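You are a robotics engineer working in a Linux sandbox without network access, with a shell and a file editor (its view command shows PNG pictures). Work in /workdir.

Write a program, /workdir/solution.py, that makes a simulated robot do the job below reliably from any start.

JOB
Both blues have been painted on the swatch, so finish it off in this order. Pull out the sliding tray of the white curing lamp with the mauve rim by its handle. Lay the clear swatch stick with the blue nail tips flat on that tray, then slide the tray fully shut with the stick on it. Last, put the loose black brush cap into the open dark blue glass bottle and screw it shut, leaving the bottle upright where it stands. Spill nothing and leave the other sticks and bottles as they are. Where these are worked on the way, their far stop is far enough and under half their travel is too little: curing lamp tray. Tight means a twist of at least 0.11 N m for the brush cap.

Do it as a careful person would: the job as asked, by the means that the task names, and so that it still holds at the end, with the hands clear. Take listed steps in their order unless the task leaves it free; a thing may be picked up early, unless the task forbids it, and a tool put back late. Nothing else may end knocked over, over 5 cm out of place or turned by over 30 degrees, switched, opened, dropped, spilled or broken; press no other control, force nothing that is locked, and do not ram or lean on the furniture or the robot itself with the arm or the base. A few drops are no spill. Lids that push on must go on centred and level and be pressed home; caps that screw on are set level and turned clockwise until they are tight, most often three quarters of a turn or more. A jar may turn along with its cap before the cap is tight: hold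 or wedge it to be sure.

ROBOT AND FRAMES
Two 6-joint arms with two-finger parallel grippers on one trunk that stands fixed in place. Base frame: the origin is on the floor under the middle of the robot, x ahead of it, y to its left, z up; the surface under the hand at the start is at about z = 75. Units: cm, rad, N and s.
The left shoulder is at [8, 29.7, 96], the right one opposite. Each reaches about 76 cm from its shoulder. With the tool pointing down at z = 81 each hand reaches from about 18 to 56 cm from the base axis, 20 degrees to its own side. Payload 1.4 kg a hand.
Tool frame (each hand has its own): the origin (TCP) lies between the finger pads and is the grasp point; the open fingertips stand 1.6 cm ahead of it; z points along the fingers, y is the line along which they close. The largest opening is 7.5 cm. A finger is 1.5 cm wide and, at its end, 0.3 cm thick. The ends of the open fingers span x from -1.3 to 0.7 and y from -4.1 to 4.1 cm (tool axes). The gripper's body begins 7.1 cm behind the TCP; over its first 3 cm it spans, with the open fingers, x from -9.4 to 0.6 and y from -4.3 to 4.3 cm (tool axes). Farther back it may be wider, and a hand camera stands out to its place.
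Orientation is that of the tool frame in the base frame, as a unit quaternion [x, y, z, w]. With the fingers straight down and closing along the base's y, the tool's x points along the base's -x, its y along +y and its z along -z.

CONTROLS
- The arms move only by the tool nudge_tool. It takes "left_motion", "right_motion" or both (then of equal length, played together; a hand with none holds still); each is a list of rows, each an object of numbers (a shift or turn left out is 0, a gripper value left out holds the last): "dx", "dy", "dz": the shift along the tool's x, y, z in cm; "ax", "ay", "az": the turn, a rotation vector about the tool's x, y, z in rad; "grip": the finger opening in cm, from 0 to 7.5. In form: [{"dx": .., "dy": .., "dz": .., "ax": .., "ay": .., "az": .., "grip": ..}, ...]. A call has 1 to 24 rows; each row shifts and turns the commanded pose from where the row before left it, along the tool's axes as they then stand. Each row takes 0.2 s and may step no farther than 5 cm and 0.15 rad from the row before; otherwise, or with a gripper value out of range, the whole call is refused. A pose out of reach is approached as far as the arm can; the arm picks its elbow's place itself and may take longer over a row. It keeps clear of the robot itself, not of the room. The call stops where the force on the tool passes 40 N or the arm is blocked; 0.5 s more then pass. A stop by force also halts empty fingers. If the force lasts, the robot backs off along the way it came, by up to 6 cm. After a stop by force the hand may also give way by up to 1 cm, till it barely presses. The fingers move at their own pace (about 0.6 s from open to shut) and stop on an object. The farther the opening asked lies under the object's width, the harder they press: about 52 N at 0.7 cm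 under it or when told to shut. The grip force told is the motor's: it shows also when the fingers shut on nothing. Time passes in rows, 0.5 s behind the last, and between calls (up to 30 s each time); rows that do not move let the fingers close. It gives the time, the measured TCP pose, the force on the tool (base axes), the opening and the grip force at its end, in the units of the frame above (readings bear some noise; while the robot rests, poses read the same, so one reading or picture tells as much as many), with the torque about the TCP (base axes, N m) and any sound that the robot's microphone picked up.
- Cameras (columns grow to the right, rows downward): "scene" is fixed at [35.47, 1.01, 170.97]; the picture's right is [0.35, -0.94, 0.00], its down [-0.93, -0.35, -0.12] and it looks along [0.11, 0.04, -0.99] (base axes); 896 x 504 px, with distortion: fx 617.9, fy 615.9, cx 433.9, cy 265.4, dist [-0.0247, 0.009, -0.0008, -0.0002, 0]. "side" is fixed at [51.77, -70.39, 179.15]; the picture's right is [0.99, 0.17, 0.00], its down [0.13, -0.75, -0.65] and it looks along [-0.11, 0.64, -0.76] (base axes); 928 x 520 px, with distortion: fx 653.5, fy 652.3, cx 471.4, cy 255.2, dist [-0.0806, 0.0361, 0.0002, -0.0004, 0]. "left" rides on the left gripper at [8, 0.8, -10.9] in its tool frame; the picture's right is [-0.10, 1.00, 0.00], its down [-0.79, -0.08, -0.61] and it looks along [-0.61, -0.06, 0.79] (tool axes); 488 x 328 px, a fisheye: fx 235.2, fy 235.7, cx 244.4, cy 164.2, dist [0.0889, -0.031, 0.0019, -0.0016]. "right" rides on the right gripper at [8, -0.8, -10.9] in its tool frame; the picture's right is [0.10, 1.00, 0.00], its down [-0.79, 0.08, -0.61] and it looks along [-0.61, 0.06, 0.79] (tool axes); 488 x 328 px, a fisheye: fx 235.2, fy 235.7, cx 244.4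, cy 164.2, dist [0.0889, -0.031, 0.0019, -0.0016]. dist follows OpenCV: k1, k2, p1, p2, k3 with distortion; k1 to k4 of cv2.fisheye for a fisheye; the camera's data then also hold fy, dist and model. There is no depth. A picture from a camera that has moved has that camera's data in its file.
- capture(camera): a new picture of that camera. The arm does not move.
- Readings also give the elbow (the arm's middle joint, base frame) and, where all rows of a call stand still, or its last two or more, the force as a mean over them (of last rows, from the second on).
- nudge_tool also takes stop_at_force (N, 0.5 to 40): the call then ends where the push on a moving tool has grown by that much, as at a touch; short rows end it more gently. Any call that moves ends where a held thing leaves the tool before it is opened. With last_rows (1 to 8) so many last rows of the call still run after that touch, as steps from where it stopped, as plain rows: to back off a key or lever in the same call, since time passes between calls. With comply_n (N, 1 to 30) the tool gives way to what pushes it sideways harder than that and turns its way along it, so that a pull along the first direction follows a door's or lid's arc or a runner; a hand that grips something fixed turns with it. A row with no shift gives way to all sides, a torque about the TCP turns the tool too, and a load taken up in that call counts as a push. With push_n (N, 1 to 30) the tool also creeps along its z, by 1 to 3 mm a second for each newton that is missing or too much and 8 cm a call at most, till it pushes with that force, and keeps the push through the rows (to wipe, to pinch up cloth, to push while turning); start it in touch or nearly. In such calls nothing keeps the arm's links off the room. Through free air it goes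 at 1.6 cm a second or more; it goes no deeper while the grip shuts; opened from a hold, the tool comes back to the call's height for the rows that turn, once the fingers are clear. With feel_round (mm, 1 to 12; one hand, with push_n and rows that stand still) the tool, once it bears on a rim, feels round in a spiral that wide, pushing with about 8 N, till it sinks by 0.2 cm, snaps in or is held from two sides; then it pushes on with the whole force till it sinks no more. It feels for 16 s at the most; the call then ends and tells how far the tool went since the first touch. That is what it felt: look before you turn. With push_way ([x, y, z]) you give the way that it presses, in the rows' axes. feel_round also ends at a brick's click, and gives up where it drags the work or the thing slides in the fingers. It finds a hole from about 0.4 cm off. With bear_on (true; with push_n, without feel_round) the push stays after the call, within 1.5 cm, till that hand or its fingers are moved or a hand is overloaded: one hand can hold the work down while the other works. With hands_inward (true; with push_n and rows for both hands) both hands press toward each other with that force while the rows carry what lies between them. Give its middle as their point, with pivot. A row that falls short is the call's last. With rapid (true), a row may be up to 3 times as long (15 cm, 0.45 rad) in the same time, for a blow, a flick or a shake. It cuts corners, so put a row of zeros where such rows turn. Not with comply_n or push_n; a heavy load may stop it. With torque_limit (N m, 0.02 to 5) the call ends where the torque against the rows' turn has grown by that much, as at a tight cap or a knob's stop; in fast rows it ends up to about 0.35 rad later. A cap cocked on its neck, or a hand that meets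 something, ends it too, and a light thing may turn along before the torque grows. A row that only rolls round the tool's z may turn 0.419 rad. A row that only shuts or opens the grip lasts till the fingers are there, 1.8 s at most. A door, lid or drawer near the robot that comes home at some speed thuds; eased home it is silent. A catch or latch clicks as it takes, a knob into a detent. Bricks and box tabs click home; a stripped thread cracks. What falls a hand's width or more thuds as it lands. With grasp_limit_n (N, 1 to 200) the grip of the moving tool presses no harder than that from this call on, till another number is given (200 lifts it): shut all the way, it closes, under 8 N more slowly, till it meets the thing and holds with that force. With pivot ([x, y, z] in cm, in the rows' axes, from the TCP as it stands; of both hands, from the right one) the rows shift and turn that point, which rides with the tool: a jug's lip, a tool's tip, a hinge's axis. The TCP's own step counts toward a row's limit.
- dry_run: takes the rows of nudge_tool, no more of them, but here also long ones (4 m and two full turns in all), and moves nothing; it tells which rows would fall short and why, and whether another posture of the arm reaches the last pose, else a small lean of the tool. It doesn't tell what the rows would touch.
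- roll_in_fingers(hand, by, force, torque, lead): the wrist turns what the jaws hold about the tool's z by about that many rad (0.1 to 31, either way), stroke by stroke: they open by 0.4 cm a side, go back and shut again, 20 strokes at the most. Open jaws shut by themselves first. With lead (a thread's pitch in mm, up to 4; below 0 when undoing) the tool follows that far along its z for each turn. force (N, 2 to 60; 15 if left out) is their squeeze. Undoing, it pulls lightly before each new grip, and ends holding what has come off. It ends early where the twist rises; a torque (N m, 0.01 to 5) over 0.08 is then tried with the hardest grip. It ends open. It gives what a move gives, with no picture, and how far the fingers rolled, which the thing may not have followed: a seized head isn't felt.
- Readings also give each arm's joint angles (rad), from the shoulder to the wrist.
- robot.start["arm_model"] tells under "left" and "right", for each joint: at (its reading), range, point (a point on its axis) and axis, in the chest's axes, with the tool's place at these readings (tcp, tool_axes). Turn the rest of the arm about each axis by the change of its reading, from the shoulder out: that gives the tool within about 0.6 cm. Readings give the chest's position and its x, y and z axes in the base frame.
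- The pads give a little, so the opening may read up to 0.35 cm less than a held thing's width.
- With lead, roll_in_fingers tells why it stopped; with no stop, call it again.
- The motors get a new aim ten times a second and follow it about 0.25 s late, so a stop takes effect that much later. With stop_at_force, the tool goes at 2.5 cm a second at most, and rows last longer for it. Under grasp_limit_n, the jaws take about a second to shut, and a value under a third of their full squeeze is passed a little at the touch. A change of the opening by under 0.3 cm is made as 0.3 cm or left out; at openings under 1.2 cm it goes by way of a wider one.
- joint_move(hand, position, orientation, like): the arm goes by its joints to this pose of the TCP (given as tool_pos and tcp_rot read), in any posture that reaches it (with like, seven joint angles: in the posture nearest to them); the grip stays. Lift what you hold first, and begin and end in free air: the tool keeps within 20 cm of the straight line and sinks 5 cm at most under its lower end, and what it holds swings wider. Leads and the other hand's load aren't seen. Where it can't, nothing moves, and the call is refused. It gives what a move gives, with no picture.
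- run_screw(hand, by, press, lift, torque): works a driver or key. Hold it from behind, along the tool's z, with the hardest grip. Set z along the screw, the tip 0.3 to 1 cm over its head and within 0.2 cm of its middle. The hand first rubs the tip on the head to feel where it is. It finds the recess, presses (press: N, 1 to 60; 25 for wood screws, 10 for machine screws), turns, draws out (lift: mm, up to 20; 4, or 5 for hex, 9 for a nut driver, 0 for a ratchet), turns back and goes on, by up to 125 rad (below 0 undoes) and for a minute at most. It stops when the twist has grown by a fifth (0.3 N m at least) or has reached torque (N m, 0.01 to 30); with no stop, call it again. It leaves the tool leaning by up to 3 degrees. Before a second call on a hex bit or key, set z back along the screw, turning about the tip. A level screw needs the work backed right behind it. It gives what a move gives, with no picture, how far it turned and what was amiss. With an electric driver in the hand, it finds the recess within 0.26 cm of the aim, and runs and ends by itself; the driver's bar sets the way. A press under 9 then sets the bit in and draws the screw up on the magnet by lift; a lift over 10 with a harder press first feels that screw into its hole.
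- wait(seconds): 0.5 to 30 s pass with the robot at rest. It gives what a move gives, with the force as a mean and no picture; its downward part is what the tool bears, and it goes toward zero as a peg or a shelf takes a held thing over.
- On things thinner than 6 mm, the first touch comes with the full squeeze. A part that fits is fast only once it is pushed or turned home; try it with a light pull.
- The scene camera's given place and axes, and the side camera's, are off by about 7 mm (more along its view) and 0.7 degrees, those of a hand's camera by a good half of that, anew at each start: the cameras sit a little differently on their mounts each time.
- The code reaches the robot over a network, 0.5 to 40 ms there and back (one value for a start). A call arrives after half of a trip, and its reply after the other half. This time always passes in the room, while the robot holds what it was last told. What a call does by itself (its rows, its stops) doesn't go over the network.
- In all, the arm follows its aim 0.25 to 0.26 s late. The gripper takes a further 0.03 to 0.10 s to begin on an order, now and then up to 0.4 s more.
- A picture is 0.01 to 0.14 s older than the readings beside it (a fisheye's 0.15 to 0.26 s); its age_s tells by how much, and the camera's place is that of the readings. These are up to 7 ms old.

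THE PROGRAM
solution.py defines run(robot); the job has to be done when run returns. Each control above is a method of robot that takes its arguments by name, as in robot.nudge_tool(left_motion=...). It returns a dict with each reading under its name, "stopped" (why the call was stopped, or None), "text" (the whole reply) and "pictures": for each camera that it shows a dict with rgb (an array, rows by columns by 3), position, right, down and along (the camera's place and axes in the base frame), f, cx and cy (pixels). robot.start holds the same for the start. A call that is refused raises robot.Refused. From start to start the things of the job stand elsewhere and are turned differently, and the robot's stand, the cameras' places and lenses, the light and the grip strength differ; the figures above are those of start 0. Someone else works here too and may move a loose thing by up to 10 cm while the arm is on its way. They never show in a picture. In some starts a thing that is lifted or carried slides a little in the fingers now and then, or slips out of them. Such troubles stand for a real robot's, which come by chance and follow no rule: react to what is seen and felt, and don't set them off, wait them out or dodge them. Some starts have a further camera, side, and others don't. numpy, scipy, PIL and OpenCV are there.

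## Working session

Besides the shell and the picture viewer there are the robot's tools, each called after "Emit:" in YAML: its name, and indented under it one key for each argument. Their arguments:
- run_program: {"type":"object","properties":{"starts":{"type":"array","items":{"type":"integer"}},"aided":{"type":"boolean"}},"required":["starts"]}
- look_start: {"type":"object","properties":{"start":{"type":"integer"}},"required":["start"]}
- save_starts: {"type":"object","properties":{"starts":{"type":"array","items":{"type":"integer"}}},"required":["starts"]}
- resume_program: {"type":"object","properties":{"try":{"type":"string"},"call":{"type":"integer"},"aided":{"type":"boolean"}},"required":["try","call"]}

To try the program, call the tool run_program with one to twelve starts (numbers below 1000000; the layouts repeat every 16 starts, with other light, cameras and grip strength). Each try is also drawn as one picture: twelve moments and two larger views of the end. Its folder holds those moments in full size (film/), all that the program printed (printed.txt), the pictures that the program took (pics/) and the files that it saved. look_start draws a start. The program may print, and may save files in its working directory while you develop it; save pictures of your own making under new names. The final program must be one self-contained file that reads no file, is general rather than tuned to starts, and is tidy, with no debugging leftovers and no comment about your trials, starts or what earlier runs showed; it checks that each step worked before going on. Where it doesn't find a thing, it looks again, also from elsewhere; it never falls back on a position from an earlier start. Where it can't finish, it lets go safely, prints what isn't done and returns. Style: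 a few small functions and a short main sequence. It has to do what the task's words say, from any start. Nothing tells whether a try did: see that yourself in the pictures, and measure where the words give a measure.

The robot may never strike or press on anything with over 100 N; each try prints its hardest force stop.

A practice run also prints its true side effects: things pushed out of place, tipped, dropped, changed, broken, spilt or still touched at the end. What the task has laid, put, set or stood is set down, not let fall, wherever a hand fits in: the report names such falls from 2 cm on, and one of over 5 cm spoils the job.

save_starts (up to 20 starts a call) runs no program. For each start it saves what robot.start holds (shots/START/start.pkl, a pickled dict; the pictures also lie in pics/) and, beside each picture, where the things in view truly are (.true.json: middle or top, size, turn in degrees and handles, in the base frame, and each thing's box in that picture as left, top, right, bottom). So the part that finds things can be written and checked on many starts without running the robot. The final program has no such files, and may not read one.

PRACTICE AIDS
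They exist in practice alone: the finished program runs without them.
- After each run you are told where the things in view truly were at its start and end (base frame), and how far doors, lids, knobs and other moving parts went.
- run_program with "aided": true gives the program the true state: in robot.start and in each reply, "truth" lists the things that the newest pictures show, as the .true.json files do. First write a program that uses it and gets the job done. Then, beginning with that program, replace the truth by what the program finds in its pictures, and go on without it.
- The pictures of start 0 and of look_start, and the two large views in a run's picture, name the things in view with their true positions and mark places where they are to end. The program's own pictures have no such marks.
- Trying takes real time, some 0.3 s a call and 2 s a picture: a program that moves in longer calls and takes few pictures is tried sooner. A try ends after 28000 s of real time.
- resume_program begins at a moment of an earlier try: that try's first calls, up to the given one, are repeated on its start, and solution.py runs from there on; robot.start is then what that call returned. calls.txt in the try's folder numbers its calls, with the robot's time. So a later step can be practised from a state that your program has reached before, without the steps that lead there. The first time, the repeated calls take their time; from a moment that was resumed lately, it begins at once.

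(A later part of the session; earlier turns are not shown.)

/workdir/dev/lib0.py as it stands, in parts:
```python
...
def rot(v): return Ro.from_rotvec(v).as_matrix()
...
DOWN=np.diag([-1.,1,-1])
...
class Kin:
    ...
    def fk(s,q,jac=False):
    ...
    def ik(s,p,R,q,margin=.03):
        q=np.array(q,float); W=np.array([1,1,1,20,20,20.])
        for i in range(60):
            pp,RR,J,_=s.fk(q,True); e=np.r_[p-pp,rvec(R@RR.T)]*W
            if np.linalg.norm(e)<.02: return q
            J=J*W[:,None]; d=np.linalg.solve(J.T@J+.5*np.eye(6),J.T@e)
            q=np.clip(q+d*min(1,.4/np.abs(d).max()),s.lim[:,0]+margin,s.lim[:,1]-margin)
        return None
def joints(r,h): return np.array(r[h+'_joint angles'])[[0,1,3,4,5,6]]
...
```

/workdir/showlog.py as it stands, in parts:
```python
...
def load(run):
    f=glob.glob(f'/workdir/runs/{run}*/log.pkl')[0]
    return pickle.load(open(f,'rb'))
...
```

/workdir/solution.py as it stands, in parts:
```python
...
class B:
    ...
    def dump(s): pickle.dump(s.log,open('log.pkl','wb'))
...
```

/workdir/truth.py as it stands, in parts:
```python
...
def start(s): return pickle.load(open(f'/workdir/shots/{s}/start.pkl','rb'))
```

View /tmp/a.png

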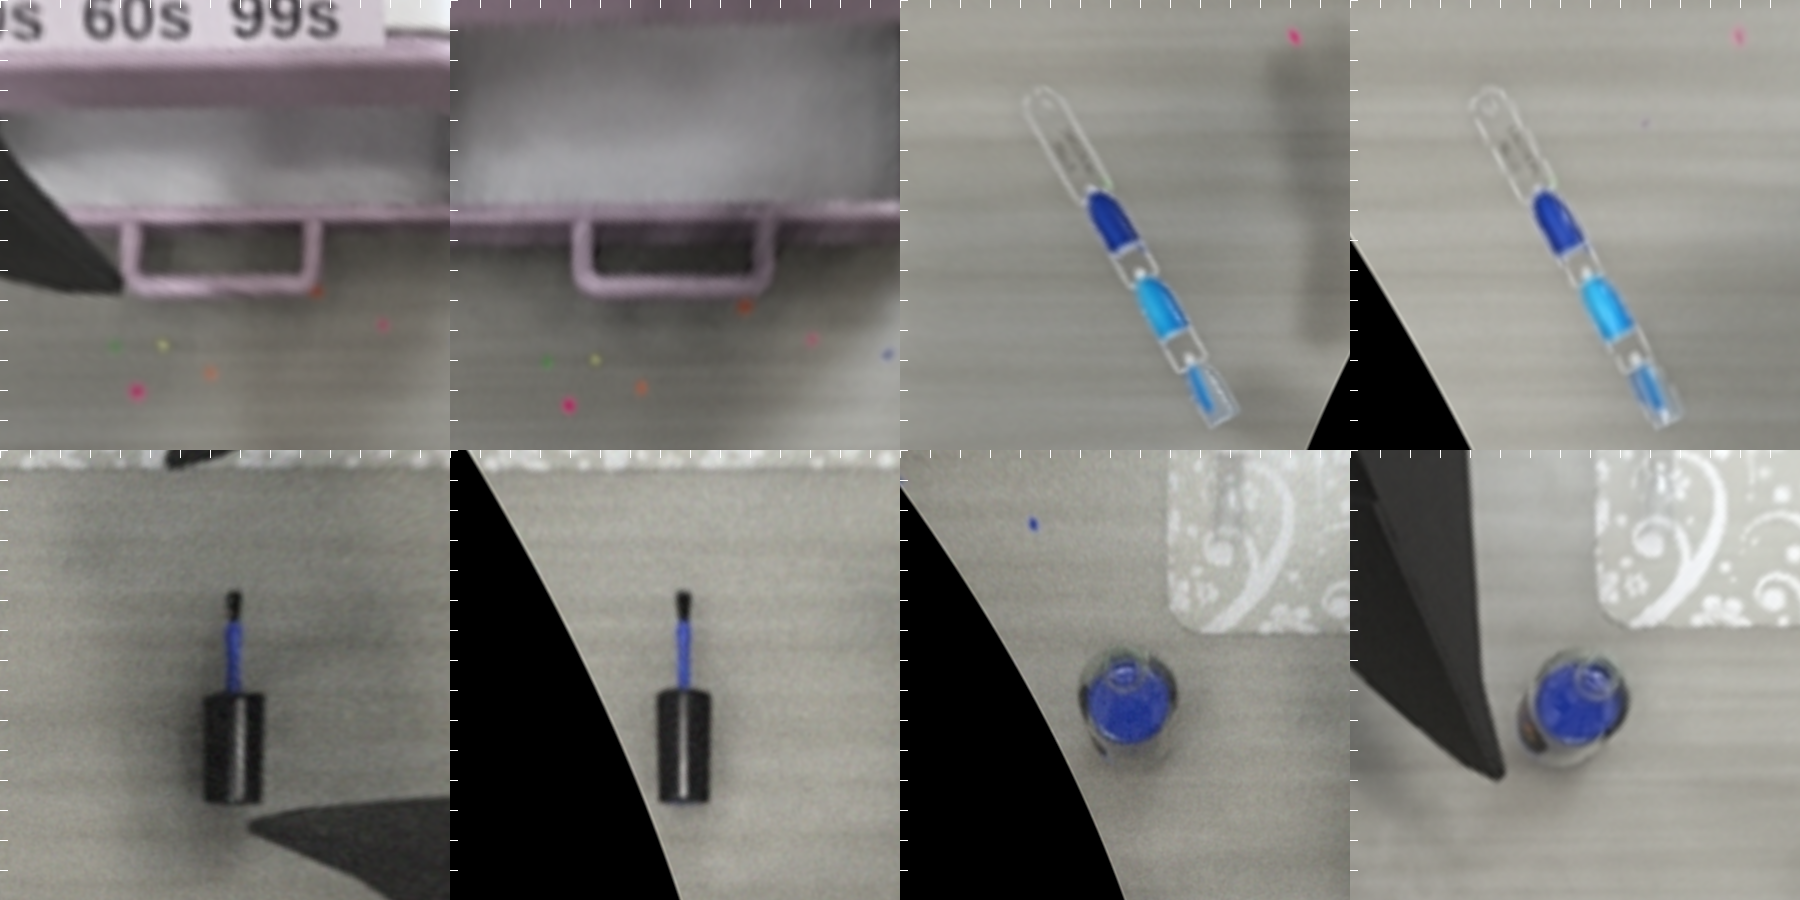

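```bash
cd /workdir
cat > /tmp/t.py <<'E'
import sys; sys.path.insert(0,'/workdir/dev')
from lib0 import *; from showlog import *
for run in('003_start0','003_start7','003_start10'):
    log=load(run); st=log[0][2]
    for h in('left','right'):
        k=Kin(st,h); p=np.array(st[h+'_tool_pos']); R=Ro.from_quat(st[h+'_tcp_rot']).as_matrix(); q=k.at; S=[];E=[];E0=[]
        for i,(n,kw,r) in enumerate(log):
            if n=='nudge_tool' and h+'_motion' in kw:
                for row in kw[h+'_motion']:
                    p=p+R@[row['dx'],row['dy'],row['dz']]; R=R@rot([row['ax'],row['ay'],row['az']]); q2=k.ik(p,R,q); dq=q2-q; q=q2
            if n=='wait' and h+'_motion' in log[i-1][1]: S.append(np.tanh(dq/.01)); E.append(q-joints(r,h)); E0.append(joints(r,h)-joints(log[i-1][2],h))
        S=np.array(S);E=np.degrees(E); C=[np.polyfit(S[:,j],E[:,j],1) for j in range(6)]
        print(run,h,'band',np.array(C)[:,0],'off',np.array(C)[:,1],'res',np.array([np.std(E[:,j]-np.polyval(C[j],S[:,j])) for j in range(6)]),'creep',np.degrees(np.std(E0,0)))
# D-optimal choice of calibration views
out,st=pickle.load(open('/tmp/reg_003_start0.pkl','rb'))
for h in('right','left'):
    k=Kin(st,h); D=[d for d in out if d[0]==h]; Js=[]
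    for d in D:
        p,R,J,P=k.fk(d[1],True); pc=d[2]['position']; A=J[3:]
        Jq=np.vstack([np.cross(A.T,pc-P).T,A]); Jm=np.block([[R,np.zeros((3,3))],[np.zeros((3,3)),R]])
        r=pc-[50,-10,75]; Sk=np.array([np.cross(e,r) for e in np.eye(3)]).T
        Js.append((np.hstack([Jq,Jm,np.block([[np.eye(3),Sk],[np.zeros((3,3)),np.eye(3)]])])/np.array([.08,.08,.08,.002,.002,.002])[:,None],J))
    pr=np.r_[.012,.012,.012,.05,.05,.05,[.15]*3,[.006]*3,[.5]*3,[.008]*3]; I=np.diag(1/pr**2); sel=[]
    for n in range(7):
        j=max(range(len(D)),key=lambda j:np.linalg.slogdet(I+Js[j][0].T@Js[j][0])[1]); sel.append(j); I=I+Js[j][0].T@Js[j][0]
        d=D[j]; R=k.fk(d[1])[1]; e=Ro.from_matrix(R@DOWN).as_euler('ZYX',degrees=True)
        print(h,np.array(d[5][h+'_tool_pos']),'yaw,pitch,roll',e*[1,-1,1],d[1],d[6],'sd off',np.degrees(np.sqrt(np.diag(np.linalg.inv(I)))[3:6]))
E
python3 /tmp/t.py
```

```text
003_start0 left band [0.11 0.74 0.4  0.31 0.44 0.29] off [ 0.02 -0.09  0.03  0.01  0.19  0.16] res [0.1  0.33 0.33 0.32 0.13 0.23] creep [0.09 0.1  0.25 0.14 0.04 0.09]
003_start0 right band [0.23 0.62 0.35 0.18 0.35 0.25] off [-0.08 -0.2   0.25 -0.24 -0.08  0.06] res [0.1  0.25 0.29 0.22 0.12 0.2 ] creep [0.05 0.04 0.03 0.05 0.05 0.06]
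003_start7 left band [0.2  0.7  0.5  0.35 0.38 0.29] off [-0.06  0.17 -0.2   0.05  0.13  0.25] res [0.18 0.38 0.45 0.4  0.21 0.23] creep [0.04 0.05 0.04 0.07 0.04 0.04]
003_start7 right band [0.24 0.66 0.37 0.22 0.35 0.36] off [-0.13 -0.28  0.53 -0.46 -0.05  0.02] res [0.14 0.32 0.33 0.21 0.17 0.17] creep [0.05 0.04 0.03 0.03 0.03 0.06]
003_start10 left band [0.22 0.77 0.51 0.33 0.46 0.35] off [-0.03 -0.01  0.    0.04  0.18  0.23] res [0.17 0.42 0.54 0.38 0.18 0.18] creep [0.04 0.06 0.08 0.05 0.04 0.07]
003_start10 right band [0.2  0.64 0.34 0.23 0.33 0.36] off [-0.05 -0.21  0.39 -0.43 -0.05  0.1 ] res [0.12 0.31 0.32 0.24 0.14 0.17] creep [0.06 0.05 0.04 0.09 0.04 0.07]
right [50.54 -4.78 91.05] yaw,pitch,roll [14.79 22.06  0.17] [0.53 0.81 0.96 0.99 1.67 0.25] 358 sd off [0.77 0.62 0.66]
right [35.79 -3.53 84.97] yaw,pitch,roll [-73.68 -41.27   3.73] [0.36 0.53 2.02 0.44 0.86 1.73] 320 sd off [0.41 0.47 0.47]
right [ 39.38 -16.28  93.19] yaw,pitch,roll [92.32  9.47 -1.86] [ 0.44  0.33  1.62  1.1   1.43 -1.17] 327 sd off [0.37 0.29 0.36]
right [ 35.26 -21.25  87.67] yaw,pitch,roll [-81.     8.64  15.22] [ 0.24 -0.02  2.29  0.62  1.74  1.61] 280 sd off [0.35 0.26 0.33]
right [ 32.79 -11.53  86.66] yaw,pitch,roll [ -4.72 -33.45  13.47] [0.34 0.82 1.39 1.39 1.13 0.38] 268 sd off [0.34 0.16 0.33]
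right [35.   -6.29 91.05] yaw,pitch,roll [22.06 32.43 -5.59] [0.78 0.14 2.   0.5  1.87 0.34] 225 sd off [0.33 0.14 0.32]
right [ 41.98 -21.33  88.36] yaw,pitch,roll [59.99 30.47 -3.67] [ 0.16  0.2   2.03  0.51  1.21 -0.8 ] 247 sd off [0.31 0.12 0.32]
left [57.   15.82 92.24] yaw,pitch,roll [-13.76  21.13   7.02] [0.31 0.98 0.6  1.19 1.72 0.07] 244 sd off [0.78 0.61 0.66]
left [33.33 13.82 90.67] yaw,pitch,roll [ 94.28 -43.92   6.65] [0.05 0.23 2.2  0.74 0.8  1.63] 314 sd off [0.4  0.36 0.43]
left [33.48 15.43 89.13] yaw,pitch,roll [-61.53 -15.54  11.25] [ 0.69  0.5   1.64  1.18  1.85 -0.39] 283 sd off [0.36 0.23 0.34]
left [38.   10.54 87.58] yaw,pitch,roll [34.48 34.23  3.27] [0.7  0.39 1.79 0.84 2.16 1.28] 234 sd off [0.34 0.18 0.33]
left [36.07 17.29 92.98] yaw,pitch,roll [-70.65  37.64  -0.83] [ 0.22 -0.01  2.09  0.69  1.02 -0.91] 100 sd off [0.32 0.16 0.32]
left [53.38 13.47 93.57] yaw,pitch,roll [ 91.25 -11.49  -1.16] [0.19 0.87 0.81 1.4  1.38 1.79] 314 sd off [0.27 0.14 0.32]
left [32.51 -7.14 88.77] yaw,pitch,roll [14.15  6.32 -1.24] [0.9  0.78 1.09 1.2  1.66 1.14] 396 sd off [0.26 0.11 0.32]
```

```bash
cd /workdir; cat > dev/core.py <<'E'
"""Cure a swatch stick in the lamp's tray, then screw the brush cap onto its bottle."""
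import cv2
import numpy as np
from scipy.optimize import least_squares
from scipy.spatial.transform import Rotation

TABLE = 75.0
UP = np.array([0.0, 0.0, 1.0])


class Failed(Exception):
    """A step can't be finished."""


# ---------------------------------------------------------------- geometry

def turn(vector):
    return Rotation.from_rotvec(vector).as_matrix()


def turn_of(matrix):
    return Rotation.from_matrix(matrix).as_rotvec()


def frame(place, axes=np.eye(3)):
    pose = np.eye(4)
    pose[:3, :3], pose[:3, 3] = axes, place
    return pose


def apply(pose, points):
    return np.asarray(points, float) @ pose[:3, :3].T + pose[:3, 3]


def shifted(pose, shift):
    return frame(pose[:3, 3] + shift, pose[:3, :3])


def heading(yaw):
    return np.array([np.cos(np.radians(yaw)), np.sin(np.radians(yaw)), 0.0])


def tool_pose(place, yaw=0.0, pitch=0.0, point=(0, 0, 0)):
    """The tool with its `point` at `place`, the fingers leaning from straight down toward `yaw` by `pitch` degrees."""
    axes = turn([0, 0, np.radians(yaw)]) @ turn([0, -np.radians(pitch), 0]) @ np.diag([-1.0, 1.0, -1.0])
    return frame(np.asarray(place, float) - axes @ point, axes)


def gap(a, b):
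    """The shift and the turn, in base axes, that lead from pose a to pose b."""
    return b[:3, 3] - a[:3, 3], turn_of(b[:3, :3] @ a[:3, :3].T)


def line(a, b, step=2.5):
    shift, spin = gap(a, b)
    count = int(max(np.linalg.norm(shift) / step, np.linalg.norm(spin) / 0.12)) + 1
    return [frame(a[:3, 3] + shift * t, turn(spin * t) @ a[:3, :3]) for t in np.arange(1, count + 1) / count]


# ---------------------------------------------------------------- cameras

class Picture:
    """A picture with its lens. `pose` is the best known place of the camera."""

    def __init__(self, data):
        self.rgb = data["rgb"]
        self.pose = self.told = frame(data["position"], np.array([data["right"], data["down"], data["along"]]).T)
        self.focal = np.array([data["f"], data.get("fy", data["f"])])
        self.middle = np.array([data["cx"], data["cy"]])
        self.fisheye = data.get("model") == "fisheye"
        self.dist = np.array(data.get("dist", [0.0] * 5), float)
        self.clear = np.ones(self.rgb.shape[:2], np.float32)

    def bend(self, angle):
        return angle * np.polyval([*self.dist[3::-1], 1.0], angle ** 2)

    def project(self, points):
        x, y, z = np.moveaxis((np.asarray(points) - self.pose[:3, 3]) @ self.pose[:3, :3], -1, 0)
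        if self.fisheye:
            radius = np.hypot(x, y) + 1e-9
            scale = self.bend(np.minimum(np.arctan2(radius, z), 1.4)) / radius
            return np.stack([x * scale, y * scale], -1) * self.focal + self.middle
        k1, k2, p1, p2, k3 = self.dist
        x, y = (np.clip(v / np.maximum(z, 1e-3), -1.2, 1.2) for v in (x, y))
        square = x * x + y * y
        scale = 1 + square * (k1 + square * (k2 + square * k3)) + 2 * (p1 * y + p2 * x)
        return np.stack([x * scale + p2 * square, y * scale + p1 * square], -1) * self.focal + self.middle

    def rays(self, pixels):
        """Where pixels of a hand camera look, in the camera's axes."""
        flat = (pixels - self.middle) / self.focal
        radius = np.linalg.norm(flat, axis=-1, keepdims=True) + 1e-9
        angles = np.linspace(0, 1.4, 500)
        angle = np.interp(radius, self.bend(angles), angles)
        return np.concatenate([flat / radius * np.sin(angle), np.cos(angle)], -1)

    def hit(self, rays, height):
        ways = rays @ self.pose[:3, :3].T
        return self.pose[:3, 3] + ways * (height - self.pose[2, 3]) / np.minimum(ways[..., 2:], -0.02)

    def sample(self, image, points):
        """The values of an image of this camera at a 2-d array of points in the room; 0 outside it."""
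        return cv2.remap(image, self.project(points).astype(np.float32), None, cv2.INTER_LINEAR)


# ---------------------------------------------------------------- arms

class Arm:
    """One arm. Its poses are true poses: the readings, corrected by what the calibration found."""

    JOINTS = [0, 1, 3, 4, 5, 6]
    FRICTION = np.radians([0.2, 0.7, 0.42, 0.28, 0.38, 0.3])    # how far each joint trails its command
    PLAY = np.radians([0.12, 0, 0, 0, 0.06, 0.04])              # how far each link trails its motor
    SAG = np.array([0, 1.2, 1.0, 6.0, 4.0, 0]) * 1e-4           # rad for each cm of the hand's lever
    SPREAD = np.r_[[0.012] * 3, [0.06] * 3, [0.4] * 3, [0.005] * 3]

    def __init__(self, robot, side):
        self.robot, self.side, self.reply = robot, side, robot.start
        model = robot.start["arm_model"][side]
        chest = frame(robot.start["chest position"], np.array(robot.start["chest axes"]).T)
        self.zero, self.range, points, axes = (np.array(model[key])[self.JOINTS] for key in ("at", "range", "point", "axis"))
        self.points, self.axes = apply(chest, points), axes @ chest[:3, :3].T
        self.axes /= np.linalg.norm(self.axes, axis=1, keepdims=True)
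        self.tool = chest @ frame(model["tcp"], turn(turn_of(np.array(model["tool_axes"]).T)))
        self.mount = np.linalg.inv(self.told_pose()) @ Picture(robot.start["pictures"][side]).told
        self.error = np.zeros(12)       # joint offsets, then the shift and the turn of the camera on its mount
        self.way = np.zeros(6)          # the way that each joint last went, from -1 to 1
        self.aim = self.command = self.angles()

    def read(self, name):
        return np.array(self.reply[f"{self.side}_{name}"], float)

    def angles(self):
        return self.read("joint angles")[self.JOINTS]

    def told_pose(self):
        return frame(self.read("tool_pos"), Rotation.from_quat(self.read("tcp_rot")).as_matrix())

    def chain(self, angles):
        """The tool's pose by the arm's model, and a point on each joint's axis with that axis."""
        pose, points, axes = np.eye(4), np.zeros((6, 3)), np.zeros((6, 3))
        for i, spin in enumerate(turn(self.axes * (angles - self.zero)[:, None])):
            points[i], axes[i] = apply(pose, self.points[i]), pose[:3, :3] @ self.axes[i]
            pose = pose @ frame(self.points[i] - spin @ self.points[i], spin)
        return pose @ self.tool, points, axes

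    def slack(self, angles):
        pose, points, axes = self.chain(angles)
        lever = apply(pose, [-4, 0, -10]) - points
        return self.error[:6] + self.SAG * (lever[:, 0] * axes[:, 1] - lever[:, 1] * axes[:, 0])

    def true_pose(self, angles, way=0.0):
        return self.chain(angles + self.slack(angles) - self.PLAY * way)[0]

    def pose(self):
        return self.true_pose(self.angles(), self.way)

    def camera(self):
        return self.mount @ frame(self.error[6:9], turn(self.error[9:]))

    def solve(self, pose, near):
        """The joint angles next to `near` that give a pose, or None."""
        angles, weight = np.array(near), np.array([1, 1, 1, 20, 20, 20.0])
        low, high = self.range.T + [[0.06], [-0.06]]
        low[2] = 0.4
        for _ in range(25):
            now, points, axes = self.chain(angles + self.slack(angles))
            miss = np.concatenate(gap(now, pose)) * weight
            if np.linalg.norm(miss) < 0.01:
                return angles
            slope = np.hstack([np.cross(axes, now[:3, 3] - points), axes]) * weight
            step = np.linalg.solve(slope @ slope.T + 0.3 * np.eye(6), slope @ miss)
            moved = np.clip(angles + step / max(1.0, np.abs(step).max() / 0.6), low, high)
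            if np.abs(moved - angles).max() < 2e-5:
                break
            angles = moved
        return None

    def posture(self, pose):
        """The joint angles that give a pose with the elbow up, or None."""
        toward = pose[:3, 3] - 22 * pose[:3, 2] - self.points[0]
        swing = np.arctan2(toward[1], toward[0])
        roll = (np.arctan2(pose[1, 1], pose[0, 1]) - np.pi / 2 - swing + np.pi) % (2 * np.pi) - np.pi
        return self.solve(pose, [swing * self.axes[0, 2], 0.7, 1.4, 0.8, 1.57, np.clip(roll * self.axes[5, 2], -1.9, 1.9)])

    def trace(self, poses, near):
        """The joint angles along a path, or None where the arm can't follow it."""
        path = []
        for pose in poses:
            angles = self.solve(pose, near)
            if angles is None or np.abs(angles - near).max() > 0.5:
                return None
            path.append(near := angles)
        return path

    def rows(self, commands):
        rows, last = [], self.chain(self.command)[0]
        for command in commands:
            for pose in line(last, self.chain(command)[0], 4.5):
                step = np.linalg.inv(last) @ pose
                rows.append(dict(zip(("dx", "dy", "dz", "ax", "ay", "az"), np.r_[step[:3, 3], turn_of(step[:3, :3])].tolist())))
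                last = pose
        return rows

    def nudge(self, rows, **options):
        """Play rows. True if nothing stopped them."""
        for first in range(0, len(rows), 24):
            before = self.angles()
            self.reply = self.robot.nudge_tool(**{f"{self.side}_motion": rows[first:first + 24]}, **options)
            if self.reply["stopped"]:
                self.aim = self.command = self.angles()
                return False
        return True

    def follow(self, path, **options):
        """Move through joint angles, each joint's command leading by its friction. True if nothing stopped it."""
        commands, command = [], self.command
        for angles in path:
            way = np.clip(self.way + (angles - self.aim) / 0.003, -1, 1)
            command = command + angles - self.aim + self.FRICTION * (way - self.way)
            commands.append(command)
            self.aim, self.way = angles, way
        rows, self.command = self.rows(commands), command
        return self.nudge(rows, **options)

    def move(self, pose, step=2.5, **options):
        """Go straight to a pose. True if nothing stopped it."""
        path = self.trace(line(self.true_pose(self.aim), pose, step), self.aim)
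        if path is None:
            raise Failed(f"the {self.side} arm can't reach there")
        return self.follow(path, **options)

    def swing(self, angles):
        """Go to joint angles, all joints together."""
        count = int(np.abs(angles - self.aim).max() / 0.07) + 1
        return self.follow(list(np.linspace(self.aim, angles, count + 1)[1:]))

    def grip(self, opening, force=200):
        self.nudge([{"grip": opening}], grasp_limit_n=force)
        return float(self.read("opening"))

    def look(self):
        picture = Picture(self.robot.capture(camera=self.side)["pictures"][self.side])
        picture.arm, picture.angles, picture.way = self, self.angles(), self.way
        picture.pose = self.pose() @ self.camera()
        return picture
E
cat > dev/calib.py <<'E'


# ---------------------------------------------------------------- calibration

SURVEY = {"right": [(34, -12, 89, -5, -30), (50, -5, 93, 15, 22), (39, -16, 93, 90, 10),
                    (35, -7, 91, 22, 32), (35, -21, 89, -80, 10), (36, -4, 90, -72, -40)],
          "left": [(34, 14, 92, 90, -42), (38, 10, 90, 35, 34), (55, 14, 93, -14, 20),
                   (33, -5, 90, 14, 0), (36, 14, 93, -65, 35), (34, 15, 90, -60, -15)]}
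FINGERTIP = np.array([0.4, 0.2, 1.6])      # the corner that a hand camera sees, its y counted from the pad


def texture(rgb, blur):
    lab = cv2.cvtColor(np.float32(rgb) / 255, cv2.COLOR_RGB2Lab)
    return cv2.GaussianBlur(lab, (0, 0), blur) - cv2.GaussianBlur(lab, (0, 0), 4 * blur)


def peak(scores):
    """The best place in a map of match scores, from its middle, with a matrix that weighs a miss. None if there is none."""
    _, best, _, (u, v) = cv2.minMaxLoc(scores)
    if best < 0.6 or min(u, v) == 0 or max(u, v) == len(scores) - 1:
        return None
    near = scores[v - 1:v + 2, u - 1:u + 2].astype(float)
    mixed = (near[0, 2] + near[2, 0] - near[0, 0] - near[2, 2]) / 4
    curve = np.array([[2 * best - near[1, 0] - near[1, 2], mixed], [mixed, 2 * best - near[0, 1] - near[2, 1]]])
    sharp, ways = np.linalg.eigh(curve)
    if sharp[0] <= 1e-6:
        return None
    offset = np.linalg.solve(curve, [near[1, 2] - near[1, 0], near[2, 1] - near[0, 1]]) / 2
    sharp[sharp < 0.15 * sharp[1]] = 0
    return np.array([u, v]) - len(scores) // 2 + np.clip(offset, -1, 1), (ways * np.sqrt(sharp / (1.03 - best))).T


def tie_points(picture, other, half, search, blur):
    """Patches of the table top that a hand's picture shares with another picture."""
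    height, width = picture.clear.shape
    pixels = np.dstack(np.meshgrid(np.arange(width), np.arange(height))).astype(float)
    table = picture.hit(picture.rays(pixels), TABLE)
    usable = (other.sample(other.clear, table) * picture.clear > 0.99) & (table[..., 0] > 20)
    usable &= np.linalg.norm(table - picture.pose[:3, 3], axis=-1) < 55
    expected, reach = texture(other.sample(other.rgb, table), blur), half + search
    seen = cv2.copyMakeBorder(texture(picture.rgb, blur), *[reach] * 4, cv2.BORDER_CONSTANT)
    ties = []
    for v in range(half, height - half, half + 2):
        for u in range(half, width - half, half + 2):
            patch = np.s_[v - half:v + half + 1, u - half:u + half + 1]
            if usable[patch].all() and expected[patch].std() > 0.25:
                found = peak(cv2.matchTemplate(seen[v:v + 2 * reach + 1, u:u + 2 * reach + 1], expected[patch], cv2.TM_CCOEFF_NORMED))
                if found:
                    ties.append((table[v, u], pixels[v, u] + found[0], found[1] * 2 * blur))
    if len(ties) < 8:
        return None
    points, found, weights = map(np.array, zip(*ties))
    return picture, other, (points - other.pose[:3, 3]) @ other.pose[:3, :3], found, weights


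def find_fingers(arm, pictures):
    """Mask the open fingers in a hand's pictures; give their tips in the tool frame and in the pictures."""
    light = np.percentile([picture.rgb.mean(2) for picture in pictures], 60, axis=0).astype(np.float32)
    tips = FINGERTIP * [[1, -1, 1], [1, 1, 1]] + np.outer([-0.5, 0.5], [0, arm.read("opening"), 0])
    pixels = []
    for u, v in pictures[0].project(apply(pictures[0].pose @ np.linalg.inv(arm.camera()), tips)).astype(int):
        window = cv2.resize(light[v - 25:v + 25, u - 25:u + 25], None, fx=4, fy=4, interpolation=cv2.INTER_CUBIC)
        limit = (np.median(window[:40]) + np.percentile(window, 4)) / 2
        _, parts, stats, _ = cv2.connectedComponentsWithStats(np.uint8(window < limit))
        rows, columns = np.nonzero(parts == 1 + stats[1:, 4].argmax())
        pixels.append(np.array([columns[rows < rows.min() + 8].mean(), rows.min()]) / 4 + [u - 25.4, v - 25.4])
    for picture in pictures:
        picture.clear = cv2.erode(np.float32(light > 0.55 * np.median(light[:120])), np.ones((7, 7)))
    return tips, np.array(pixels)


def calibrate(arms, scene, shots):
    """Find the arms' joint offsets and all cameras' places from how their pictures fit together on the table top.

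    Gives the share of the hands' pictures that agree with the result.
    """
    own = [[shot for shot in shots if shot.arm is arm] for arm in arms]
    fingers = [find_fingers(arm, pictures) for arm, pictures in zip(arms, own)]
    pairs = [(shot, scene) for shot in shots] + [pair for pictures in own for pair in zip(pictures, pictures[-1:] + pictures)]
    pairs += list(zip(*own))
    spread = np.r_[Arm.SPREAD, Arm.SPREAD, 0.7, 0.7, 1.2, [0.012] * 3]

    def misses(errors, ties):
        arms[0].error, arms[1].error, mount = np.split(errors * spread, [12, 24])
        scene.pose = scene.told @ frame(mount[:3], turn(mount[3:]))
        for shot in shots:
            shot.pose = shot.arm.true_pose(shot.angles, shot.way) @ shot.arm.camera()
        return [np.einsum("nij,nj->ni", weights, picture.project(other.hit(rays, TABLE)) - found)
                for picture, other, rays, found, weights in ties]

    def cost(errors, ties, scale):
        miss = np.vstack(misses(errors, ties))
        size = np.linalg.norm(miss, axis=1, keepdims=True) / scale + 1e-9
        tips = [pictures[0].project(apply(pictures[0].pose @ np.linalg.inv(arm.camera()), points)) - pixels
                for arm, pictures, (points, pixels) in zip(arms, own, fingers)]
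        return np.r_[(0.3 * miss * np.sqrt(np.log1p(size ** 2)) / size).ravel(), 2 * np.ravel(tips), errors]

    errors = np.zeros(30)
    for half, search, blur, scales in ((20, 32, 2.0, (20, 6)), (14, 12, 1.5, (3,)), (10, 4, 1.2, (1,))):
        ties = [tie for pair in pairs if (tie := tie_points(*pair, half, search, blur))]
        if not ties:
            return 0.0
        for scale in scales:
            errors = least_squares(cost, errors, args=(ties, scale), max_nfev=12, ftol=1e-4, diff_step=None).x
    agreeing = [(np.linalg.norm(miss, axis=1) < 1.5).sum() for miss in misses(errors, ties)]
    return np.mean([sum(count for count, tie in zip(agreeing, ties) if shot in tie[:2]) > 40 for shot in shots])
E
cat > dev/debug.py <<'E'


# ---- development only
import pickle as _pickle, time as _time, traceback as _tb
np.set_printoptions(precision=2, suppress=True, linewidth=170)
class _Spy:
    def __init__(s, robot):
        s._r = robot; s.start = robot.start; s.Refused = robot.Refused; s.log = [('start', {}, robot.start)]; s.out = open('notes.txt', 'w')
    def __getattr__(s, name):
        def call(**k):
            r = getattr(s._r, name)(**k); s.log.append((name, k, r))
            if r.get('stopped'): note('STOP', name, r['stopped'])
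            for key in r:
                if 'sound' in key or 'heard' in key or 'short' in key: note(key, r[key])
            return r
        return call
_spy = None
def note(*a):
    if _spy: print(len(_spy.log) - 1, *a, file=_spy.out, flush=True)
def keep(name, value):
    if _spy: _spy.log[-1][2].setdefault('kept', {})[name] = value
def truth(name, k=0):
    for n, _, r in _spy.log[::-1]:
        T = sorted([t for t in r.get('truth', []) if t['name'] == name], key=lambda t: t.get('centre', [0])[0])
        if T and (name != 'brush cap' or T[0]['centre'][0] < 52): return T[k]
_run = run
_look = Arm.look
def _kept_look(self):
    p = _look(self); keep('pose', p.pose); keep('tool', self.pose()); keep('state', (self.angles(), self.way, self.error)); return p
Arm.look = _kept_look
def run(robot):
    global _spy
    _spy = _Spy(robot)
    try: _run(_spy)
    except Exception: _tb.print_exc()
    finally: _pickle.dump(_spy.log, open('log.pkl', 'wb'))
E
cat > dev/e3.py <<'E'
def run(robot):
    arms=[Arm(robot,s) for s in('right','left')]
    park=lambda a:a.swing(a.posture(tool_pose([28,42*np.sign(a.points[0,1]),100])))
    for a in arms: park(a)
    scene=Picture(robot.capture(camera='scene')['pictures']['scene']); shots=[]
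    for a in arms:
        for *p,yaw,pitch in SURVEY[a.side]:
            a.swing(a.posture(tool_pose(p,yaw,pitch))); shots.append(a.look()); note('miss',np.degrees(a.aim-a.angles()),gap(a.pose(),a.true_pose(a.aim))[0])
        park(a)
    t=_time.process_time(); note(calibrate(arms,scene,shots),_time.process_time()-t)
    for a in arms: note(np.degrees(a.error[:6]),a.error[6:9],np.degrees(a.error[9:]))
    a=arms[0]; rng=np.random.default_rng(0)
    for mode in(0,1,2):
      for trial in range(4):
        T=tool_pose([rng.uniform(32,42),rng.uniform(-20,-5),88],rng.uniform(-80,-40),rng.uniform(-45,20)); a.swing(a.posture(T)); E=[]
        for i in range(6):
            E.append(np.linalg.norm(gap(a.pose(),T)[0])*10)
            e=a.aim-a.angles()
            if mode==0: c=a.command+e
            elif mode==1: c=a.command+1.7*e
            else:
                way=np.clip(a.way+e/.004,-1,1); c=a.command+e+.6*a.FRICTION*(way-a.way); a.way=way
            rows=a.rows([c]); a.command=c; a.nudge(rows)
        note('settle',mode,np.array(E),np.degrees(a.aim-a.angles()))
E
cat dev/core.py dev/calib.py dev/e3.py dev/debug.py > solution.py
```

```text
(no output)
```

Emit:
run_program:
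  starts: [0,1]

```text
start 0: the program ran to its end; ended at 6 s after 3 calls; force stops 0; side effects: none; picture: runs/005_start0/film.png
truly, at the start (base frame, cm): curing lamp tray middle [70.7, 14.5, 76.2], slid to 0.0 (shut 0.0, open 12.5); blue swatch stick middle [45.8, 19.4, 75.2], turned -151.0 degrees; curing lamp bed top [72.0, 14.5, 76.2], turned -90.0 degrees; blue polish bottle middle [46.3, 1.4, 77.6], turned -166.0 degrees; brush cap middle [41.7, -10.2, 75.9], turned -90.0 degrees; practice tip stick middle [51.3, 40.3, 75.2], turned -90.0 degrees; practice tip stick middle [54.4, 40.2, 75.2], turned -92.0 degrees; practice tip stick middle [57.5, 39.0, 75.2], turned -89.0 degrees; thirty second button middle [67.5, 18.1, 84.3], slid to -0.0 (shut 0.0, open 0.2); sixty second button middle [67.5, 14.5, 84.3], slid to -0.0 (shut 0.0, open 0.2); dryer fan middle [67.6, 37.5, 83.2], turned to -0.0 degrees (shut 0.0, open 360.0); ninety-nine second button middle [67.5, 10.9, 84.3], slid to -0.0 (shut 0.0, open 0.2); yellow swatch stick middle [59.5, -2.4, 75.3], turned 179.0 degrees; nail dryer middle [68.0, 37.5, 79.9], turned -90.0 degrees; brush cap middle [57.8, -22.4, 76.0], turned -47.0 degrees; green swatch stick middle [58.1, -26.3, 75.3], turned -177.0 degrees
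truly, at the end (base frame, cm): curing lamp tray middle [70.7, 14.5, 76.2], slid to 0.0 (shut 0.0, open 12.5); blue swatch stick middle [45.8, 19.4, 75.2], turned -151.0 degrees; curing lamp bed top [72.0, 14.5, 76.2], turned -90.0 degrees; blue polish bottle middle [46.3, 1.4, 77.6], turned -166.0 degrees; practice tip stick middle [51.3, 40.3, 75.2], turned -90.0 degrees; practice tip stick middle [54.4, 40.2, 75.2], turned -92.0 degrees; purple swatch stick middle [57.6, -43.5, 75.3], turned -178.0 degrees; pink swatch stick middle [57.8, -37.2, 75.3], turned -179.0 degrees; lint-free wipe middle [55.6, -51.6, 75.0], its own corners [[52.2, -48.7, 75.0], [52.8, -54.9, 75.0], [59.0, -54.5, 75.0], [58.4, -48.3, 75.0]], 100% lying open; orange swatch stick middle [58.2, -40.3, 75.3], turned 178.0 degrees; practice tip stick middle [57.5, 39.0, 75.2], turned -89.0 degrees; lint-free wipe middle [53.9, -59.1, 75.0], its own corners [[51.1, -55.6, 75.0], [50.5, -61.8, 75.1], [56.7, -62.6, 75.0], [57.3, -56.4, 75.1]], 100% lying open; brush cap middle [57.8, -22.4, 76.0], turned -47.0 degrees; brush cap middle [41.7, -10.2, 75.9], turned -90.0 degrees; green swatch stick middle [58.1, -26.3, 75.3], turned -177.0 degrees; dryer fan middle [67.6, 37.5, 83.2], turned to -0.0 degrees (shut 0.0, open 360.0)
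truly, parts that move: curing lamp tray slides from 0 (shut) to 125 (open) mm: 0 at the start, 0 to 0 on the way, 0 at the end; thirty second button slides from 0 (shut) to 2 (open) mm: -0 at the start, -0 to -0 on the way, -0 at the end; sixty second button slides from 0 (shut) to 2 (open) mm: -0 at the start, -0 to -0 on the way, -0 at the end; dryer fan turns from 0 (shut) to 360 (open) degrees: -0 at the start, -0 to -0 on the way, -0 at the end; ninety-nine second button slides from 0 (shut) to 2 (open) mm: -0 at the start, -0 to -0 on the way, -0 at the end
Traceback (most recent call last):
  File "solution.py", line 410, in run
    try: _run(_spy)
         ~~~~^^^^^^
  File "solution.py", line 360, in run
    a.swing(a.posture(tool_pose(p,yaw,pitch))); shots.append(a.look()); note('miss',np.degrees(a.aim-a.angles()),gap(a.pose(),a.true_pose(a.aim))[0])
    ~~~~~~~^^^^^^^^^^^^^^^^^^^^^^^^^^^^^^^^^^^
  File "solution.py", line 235, in swing
    count = int(np.abs(angles - self.aim).max() / 0.07) + 1
                       ~~~~~~~^~~~~~~~~~
TypeError: unsupported operand type(s) for -: 'NoneType' and 'float'

start 1: the program ran to its end; ended at 7 s after 3 calls; force stops 0; side effects: none; picture: runs/005_start1/film.png
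truly, at the start (base frame, cm): curing lamp tray middle [70.7, 4.5, 76.2], slid to 0.0 (shut 0.0, open 12.5); blue swatch stick middle [30.8, 6.5, 75.2], turned -102.0 degrees; curing lamp bed top [72.0, 4.5, 76.2], turned -90.0 degrees; blue polish bottle middle [32.0, -10.4, 77.6], turned -91.0 degrees; brush cap middle [41.7, -20.2, 75.9], turned -90.0 degrees; practice tip stick middle [51.3, 30.3, 75.2], turned -90.0 degrees; practice tip stick middle [54.4, 30.2, 75.2], turned -92.0 degrees; thirty second button middle [67.5, 8.1, 84.3], slid to -0.0 (shut 0.0, open 0.2); sixty second button middle [67.5, 4.5, 84.3], slid to -0.0 (shut 0.0, open 0.2); practice tip stick middle [57.5, 29.0, 75.2], turned -89.0 degrees; yellow swatch stick middle [59.5, -12.4, 75.3], turned 179.0 degrees; ninety-nine second button middle [67.5, 0.9, 84.3], slid to -0.0 (shut 0.0, open 0.2); brush cap middle [57.8, -32.4, 76.0], turned -47.0 degrees; dryer fan middle [67.6, 27.5, 83.2], turned to -0.0 degrees (shut 0.0, open 360.0); green swatch stick middle [58.1, -36.3, 75.3], turned -177.0 degrees; nail dryer middle [68.0, 27.5, 79.9], turned -90.0 degrees
truly, at the end (base frame, cm): curing lamp tray middle [70.7, 4.5, 76.2], slid to 0.0 (shut 0.0, open 12.5); blue swatch stick middle [30.8, 6.5, 75.2], turned -102.0 degrees; curing lamp bed top [72.0, 4.5, 76.2], turned -90.0 degrees; blue polish bottle middle [32.0, -10.4, 77.6], turned -91.0 degrees; brush cap middle [41.7, -20.2, 75.9], turned -90.0 degrees; practice tip stick middle [51.3, 30.3, 75.2], turned -90.0 degrees; brush cap middle [57.8, -32.4, 76.0], turned -47.0 degrees; practice tip stick middle [54.4, 30.2, 75.2], turned -92.0 degrees; pink swatch stick middle [57.8, -47.2, 75.3], turned -179.0 degrees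; green swatch stick middle [58.1, -36.3, 75.3], turned -177.0 degrees; orange swatch stick middle [58.1, -50.3, 75.3], turned 178.0 degrees; purple swatch stick middle [57.5, -53.5, 75.3], turned -178.0 degrees; practice tip stick middle [57.5, 29.0, 75.2], turned -89.0 degrees; spray bottle middle [61.6, 67.0, 100.5], turned -160.0 degrees; lint-free wipe middle [55.6, -61.6, 75.0], its own corners [[52.2, -58.7, 75.0], [52.8, -64.9, 75.0], [59.0, -64.5, 75.0], [58.4, -58.3, 75.0]], 100% lying open; brush cap middle [68.1, -39.6, 79.3], turned -117.0 degrees
truly, parts that move: curing lamp tray slides from 0 (shut) to 125 (open) mm: 0 at the start, 0 to 0 on the way, 0 at the end; thirty second button slides from 0 (shut) to 2 (open) mm: -0 at the start, -0 to -0 on the way, -0 at the end; sixty second button slides from 0 (shut) to 2 (open) mm: -0 at the start, -0 to -0 on the way, -0 at the end; ninety-nine second button slides from 0 (shut) to 2 (open) mm: -0 at the start, -0 to -0 on the way, -0 at the end; dryer fan turns from 0 (shut) to 360 (open) degrees: -0 at the start, -0 to -0 on the way, -0 at the end
Traceback (most recent call last):
  File "solution.py", line 410, in run
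    try: _run(_spy)
         ~~~~^^^^^^
  File "solution.py", line 360, in run
    a.swing(a.posture(tool_pose(p,yaw,pitch))); shots.append(a.look()); note('miss',np.degrees(a.aim-a.angles()),gap(a.pose(),a.true_pose(a.aim))[0])
    ~~~~~~~^^^^^^^^^^^^^^^^^^^^^^^^^^^^^^^^^^^
  File "solution.py", line 235, in swing
    count = int(np.abs(angles - self.aim).max() / 0.07) + 1
                       ~~~~~~~^~~~~~~~~~
TypeError: unsupported operand type(s) for -: 'NoneType' and 'float'
```

```bash
cd /workdir; cat runs/004_start0/notes.txt; tail -n 15 runs/004_start1/notes.txt
```

```text
cat: runs/004_start0/notes.txt: No such file or directory
tail: cannot open 'runs/004_start1/notes.txt' for reading: No such file or directory
```

```bash
cd /workdir
cat > dev/off.py <<'E'
import sys,pickle,types,glob; sys.path.insert(0,'/workdir')
import numpy as np
np.set_printoptions(precision=2,suppress=True,linewidth=170)
def module(*parts):
    m=types.ModuleType('sol'); m.__dict__['note']=lambda *a:None; m.__dict__['keep']=lambda *a:None
    for p in parts: exec(compile(open(f'/workdir/dev/{p}.py').read(),f'/workdir/dev/{p}.py','exec'),m.__dict__)
    return m
class Fake:
    def __init__(s,start): s.start=start
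E
cat > /tmp/t.py <<'E'
import sys; sys.path.insert(0,'/workdir/dev')
from off import *; from truth import start
S=module('core','calib')
for h in S.SURVEY:
    a=S.Arm(Fake(start(0)),h); last=a.posture(S.tool_pose([28,42*np.sign(a.points[0,1]),100]))
    HULL=np.array([[x,s*y,z] for s in(-1,1) for x,y,z in[(.7,4.1,1.6),(-1.3,4.1,1.6),(-9.6,6.3,-5),(9.5,2.5,-9.5),(12,2.5,-12.5)]])
    for *p,yaw,pitch in S.SURVEY[h]:
        q=a.posture(S.tool_pose(p,yaw,pitch))
        if q is None: print(h,p,None); continue
        H=np.vstack([S.apply(a.true_pose(x),HULL) for x in np.linspace(last,q,12)]); last=q
        print(h,p,q,'zmin',H[:,2].min().round(1),'xmin',H[:,0].min().round(1))
E
python3 /tmp/t.py
```

```text
right [34, -12, 89] None
right [50, -5, 93] [0.53 0.78 0.92 1.05 1.67 0.25] zmin 91.3 xmin 16.0
right [39, -16, 93] [ 0.44  0.34  1.6   1.12  1.41 -1.13] zmin 91.2 xmin 32.7
right [35, -7, 91] [0.72 0.1  2.05 0.45 1.74 0.28] zmin 89.0 xmin 18.5
right [35, -21, 89] [0.25 0.17 1.98 1.   1.75 1.65] zmin 87.1 xmin 18.4
right [36, -4, 90] [0.35 0.48 1.83 0.8  0.87 1.62] zmin 86.4 xmin 30.1
left [34, 14, 92] [0.06 0.16 2.2  0.73 0.84 1.65] zmin 89.3 xmin 16.0
left [38, 10, 90] [0.7  0.33 1.78 0.86 2.14 1.26] zmin 85.5 xmin 22.7
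left [55, 14, 93] [0.32 0.89 0.72 1.17 1.6  0.07] zmin 88.3 xmin 22.7
left [33, -5, 90] [0.83 0.79 1.02 1.32 1.57 1.07] zmin 88.4 xmin 20.8
left [36, 14, 93] [ 0.37 -0.01  2.08  0.59  1.16 -0.67] zmin 88.4 xmin 20.8
left [34, 15, 90] [ 0.61  0.58  1.46  1.33  1.68 -0.43] zmin 88.1 xmin 26.3
```

```bash
cd /workdir; sed -i 's/(34, -12, 89, -5, -30)/(34, -10, 89, -25, -30)/' dev/calib.py; python3 /tmp/t.py | head -2; cat dev/core.py dev/calib.py dev/e3.py dev/debug.py > solution.py
```

```text
right [34, -10, 89] [0.36 0.76 1.33 1.44 1.2  0.73] zmin 87.0 xmin 16.0
right [50, -5, 93] [0.53 0.78 0.92 1.05 1.67 0.25] zmin 86.2 xmin 29.0
```

Emit:
run_program:
  starts: [0,1]
  aided: true

```text
start 0: the program ran to its end; ended at 167 s after 117 calls; force stops 0; side effects: none; picture: runs/006_start0/film.png
truly, at the start (base frame, cm): curing lamp tray middle [70.7, 14.5, 76.2], slid to 0.0 (shut 0.0, open 12.5); blue swatch stick middle [45.8, 19.4, 75.2], turned -151.0 degrees; curing lamp bed top [72.0, 14.5, 76.2], turned -90.0 degrees; blue polish bottle middle [46.3, 1.4, 77.6], turned -166.0 degrees; brush cap middle [41.7, -10.2, 75.9], turned -90.0 degrees; practice tip stick middle [51.3, 40.3, 75.2], turned -90.0 degrees; practice tip stick middle [54.4, 40.2, 75.2], turned -92.0 degrees; practice tip stick middle [57.5, 39.0, 75.2], turned -89.0 degrees; thirty second button middle [67.5, 18.1, 84.3], slid to -0.0 (shut 0.0, open 0.2); sixty second button middle [67.5, 14.5, 84.3], slid to -0.0 (shut 0.0, open 0.2); dryer fan middle [67.6, 37.5, 83.2], turned to -0.0 degrees (shut 0.0, open 360.0); ninety-nine second button middle [67.5, 10.9, 84.3], slid to -0.0 (shut 0.0, open 0.2); yellow swatch stick middle [59.5, -2.4, 75.3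], turned 179.0 degrees; nail dryer middle [68.0, 37.5, 79.9], turned -90.0 degrees; brush cap middle [57.8, -22.4, 76.0], turned -47.0 degrees; green swatch stick middle [58.1, -26.3, 75.3], turned -177.0 degrees
truly, at the end (base frame, cm): curing lamp tray middle [70.7, 14.5, 76.2], slid to 0.0 (shut 0.0, open 12.5); blue swatch stick middle [45.8, 19.4, 75.2], turned -151.0 degrees; curing lamp bed top [72.0, 14.5, 76.2], turned -90.0 degrees; blue polish bottle middle [46.3, 1.4, 77.6], turned -166.0 degrees; brush cap middle [41.7, -10.2, 75.9], turned -90.0 degrees; yellow swatch stick middle [59.5, -2.4, 75.3], turned 179.0 degrees; brush cap middle [57.8, -22.4, 76.0], turned -47.0 degrees; green swatch stick middle [58.1, -26.3, 75.3], turned -177.0 degrees; practice tip stick middle [51.3, 40.3, 75.2], turned -90.0 degrees; blue gel bottle middle [65.4, -23.9, 77.7], turned -4.0 degrees; ninety-nine second button middle [67.5, 10.9, 84.3], slid to -0.0 (shut 0.0, open 0.2); flowered work mat middle [65.8, -23.0, 75.1], turned -90.0 degrees; practice tip stick middle [54.4, 40.2, 75.2], turned -92.0 degrees; sixty second button middle [67.5, 14.5, 84.3], slid to -0.0 (shut 0.0, open 0.2); brush cap middle [72.5, -17.4, 79.3], turned -102.0 degrees; pink swatch stick middle [57.8, -37.2, 75.3], turned -179.0 degrees
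truly, parts that move: curing lamp tray slides from 0 (shut) to 125 (open) mm: 0 at the start, 0 to 0 on the way, 0 at the end; thirty second button slides from 0 (shut) to 2 (open) mm: -0 at the start, -0 to -0 on the way, -0 at the end; sixty second button slides from 0 (shut) to 2 (open) mm: -0 at the start, -0 to -0 on the way, -0 at the end; dryer fan turns from 0 (shut) to 360 (open) degrees: -0 at the start, -0 to -0 on the way, -0 at the end; ninety-nine second button slides from 0 (shut) to 2 (open) mm: -0 at the start, -0 to -0 on the way, -0 at the end; dryer switch turns from -12 (shut) to 12 (open) degrees: -12 at the start, -12 to -12 on the way, -12 at the end

start 1: the program ran to its end; ended at 167 s after 117 calls; force stops 0; side effects: none; picture: runs/006_start1/film.png
truly, at the start (base frame, cm): curing lamp tray middle [70.7, 4.5, 76.2], slid to 0.0 (shut 0.0, open 12.5); blue swatch stick middle [30.8, 6.5, 75.2], turned -102.0 degrees; curing lamp bed top [72.0, 4.5, 76.2], turned -90.0 degrees; blue polish bottle middle [32.0, -10.4, 77.6], turned -91.0 degrees; brush cap middle [41.7, -20.2, 75.9], turned -90.0 degrees; practice tip stick middle [51.3, 30.3, 75.2], turned -90.0 degrees; practice tip stick middle [54.4, 30.2, 75.2], turned -92.0 degrees; thirty second button middle [67.5, 8.1, 84.3], slid to -0.0 (shut 0.0, open 0.2); sixty second button middle [67.5, 4.5, 84.3], slid to -0.0 (shut 0.0, open 0.2); practice tip stick middle [57.5, 29.0, 75.2], turned -89.0 degrees; yellow swatch stick middle [59.5, -12.4, 75.3], turned 179.0 degrees; ninety-nine second button middle [67.5, 0.9, 84.3], slid to -0.0 (shut 0.0, open 0.2); brush cap middle [57.8, -32.4, 76.0], turned -47.0 degrees; dryer fan middle [67.6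, 27.5, 83.2], turned to -0.0 degrees (shut 0.0, open 360.0); green swatch stick middle [58.1, -36.3, 75.3], turned -177.0 degrees; nail dryer middle [68.0, 27.5, 79.9], turned -90.0 degrees
truly, at the end (base frame, cm): curing lamp tray middle [70.7, 4.5, 76.2], slid to 0.0 (shut 0.0, open 12.5); blue swatch stick middle [30.8, 6.5, 75.2], turned -102.0 degrees; curing lamp bed top [72.0, 4.5, 76.2], turned -90.0 degrees; blue polish bottle middle [32.0, -10.4, 77.6], turned -91.0 degrees; brush cap middle [41.7, -20.2, 75.9], turned -90.0 degrees; yellow swatch stick middle [59.5, -12.4, 75.3], turned 179.0 degrees; ninety-nine second button middle [67.5, 0.9, 84.3], slid to -0.0 (shut 0.0, open 0.2); sixty second button middle [67.5, 4.5, 84.3], slid to -0.0 (shut 0.0, open 0.2); thirty second button middle [67.5, 8.1, 84.3], slid to -0.0 (shut 0.0, open 0.2); brush cap middle [57.8, -32.4, 76.0], turned -47.0 degrees; practice tip stick middle [51.3, 30.3, 75.2], turned -90.0 degrees; practice tip stick middle [54.4, 30.2, 75.2], turned -92.0 degrees; green swatch stick middle [58.1, -36.3, 75.3], turned -177.0 degrees; gel curing lamp middle [73.0, 4.5, 79.6], turned -90.0 degrees; practice tip stick middle [57.5, 29.0, 75.2], turned -89.0 degrees; blue gel bottle middle [65.4, -33.9, 77.7], turned -4.0 degrees
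truly, parts that move: curing lamp tray slides from 0 (shut) to 125 (open) mm: 0 at the start, 0 to 0 on the way, 0 at the end; thirty second button slides from 0 (shut) to 2 (open) mm: -0 at the start, -0 to -0 on the way, -0 at the end; sixty second button slides from 0 (shut) to 2 (open) mm: -0 at the start, -0 to -0 on the way, -0 at the end; ninety-nine second button slides from 0 (shut) to 2 (open) mm: -0 at the start, -0 to -0 on the way, -0 at the end; dryer fan turns from 0 (shut) to 360 (open) degrees: -0 at the start, -0 to -0 on the way, -0 at the end; dryer switch turns from -12 (shut) to 12 (open) degrees: -12 at the start, -12 to -12 on the way, -12 at the end
```

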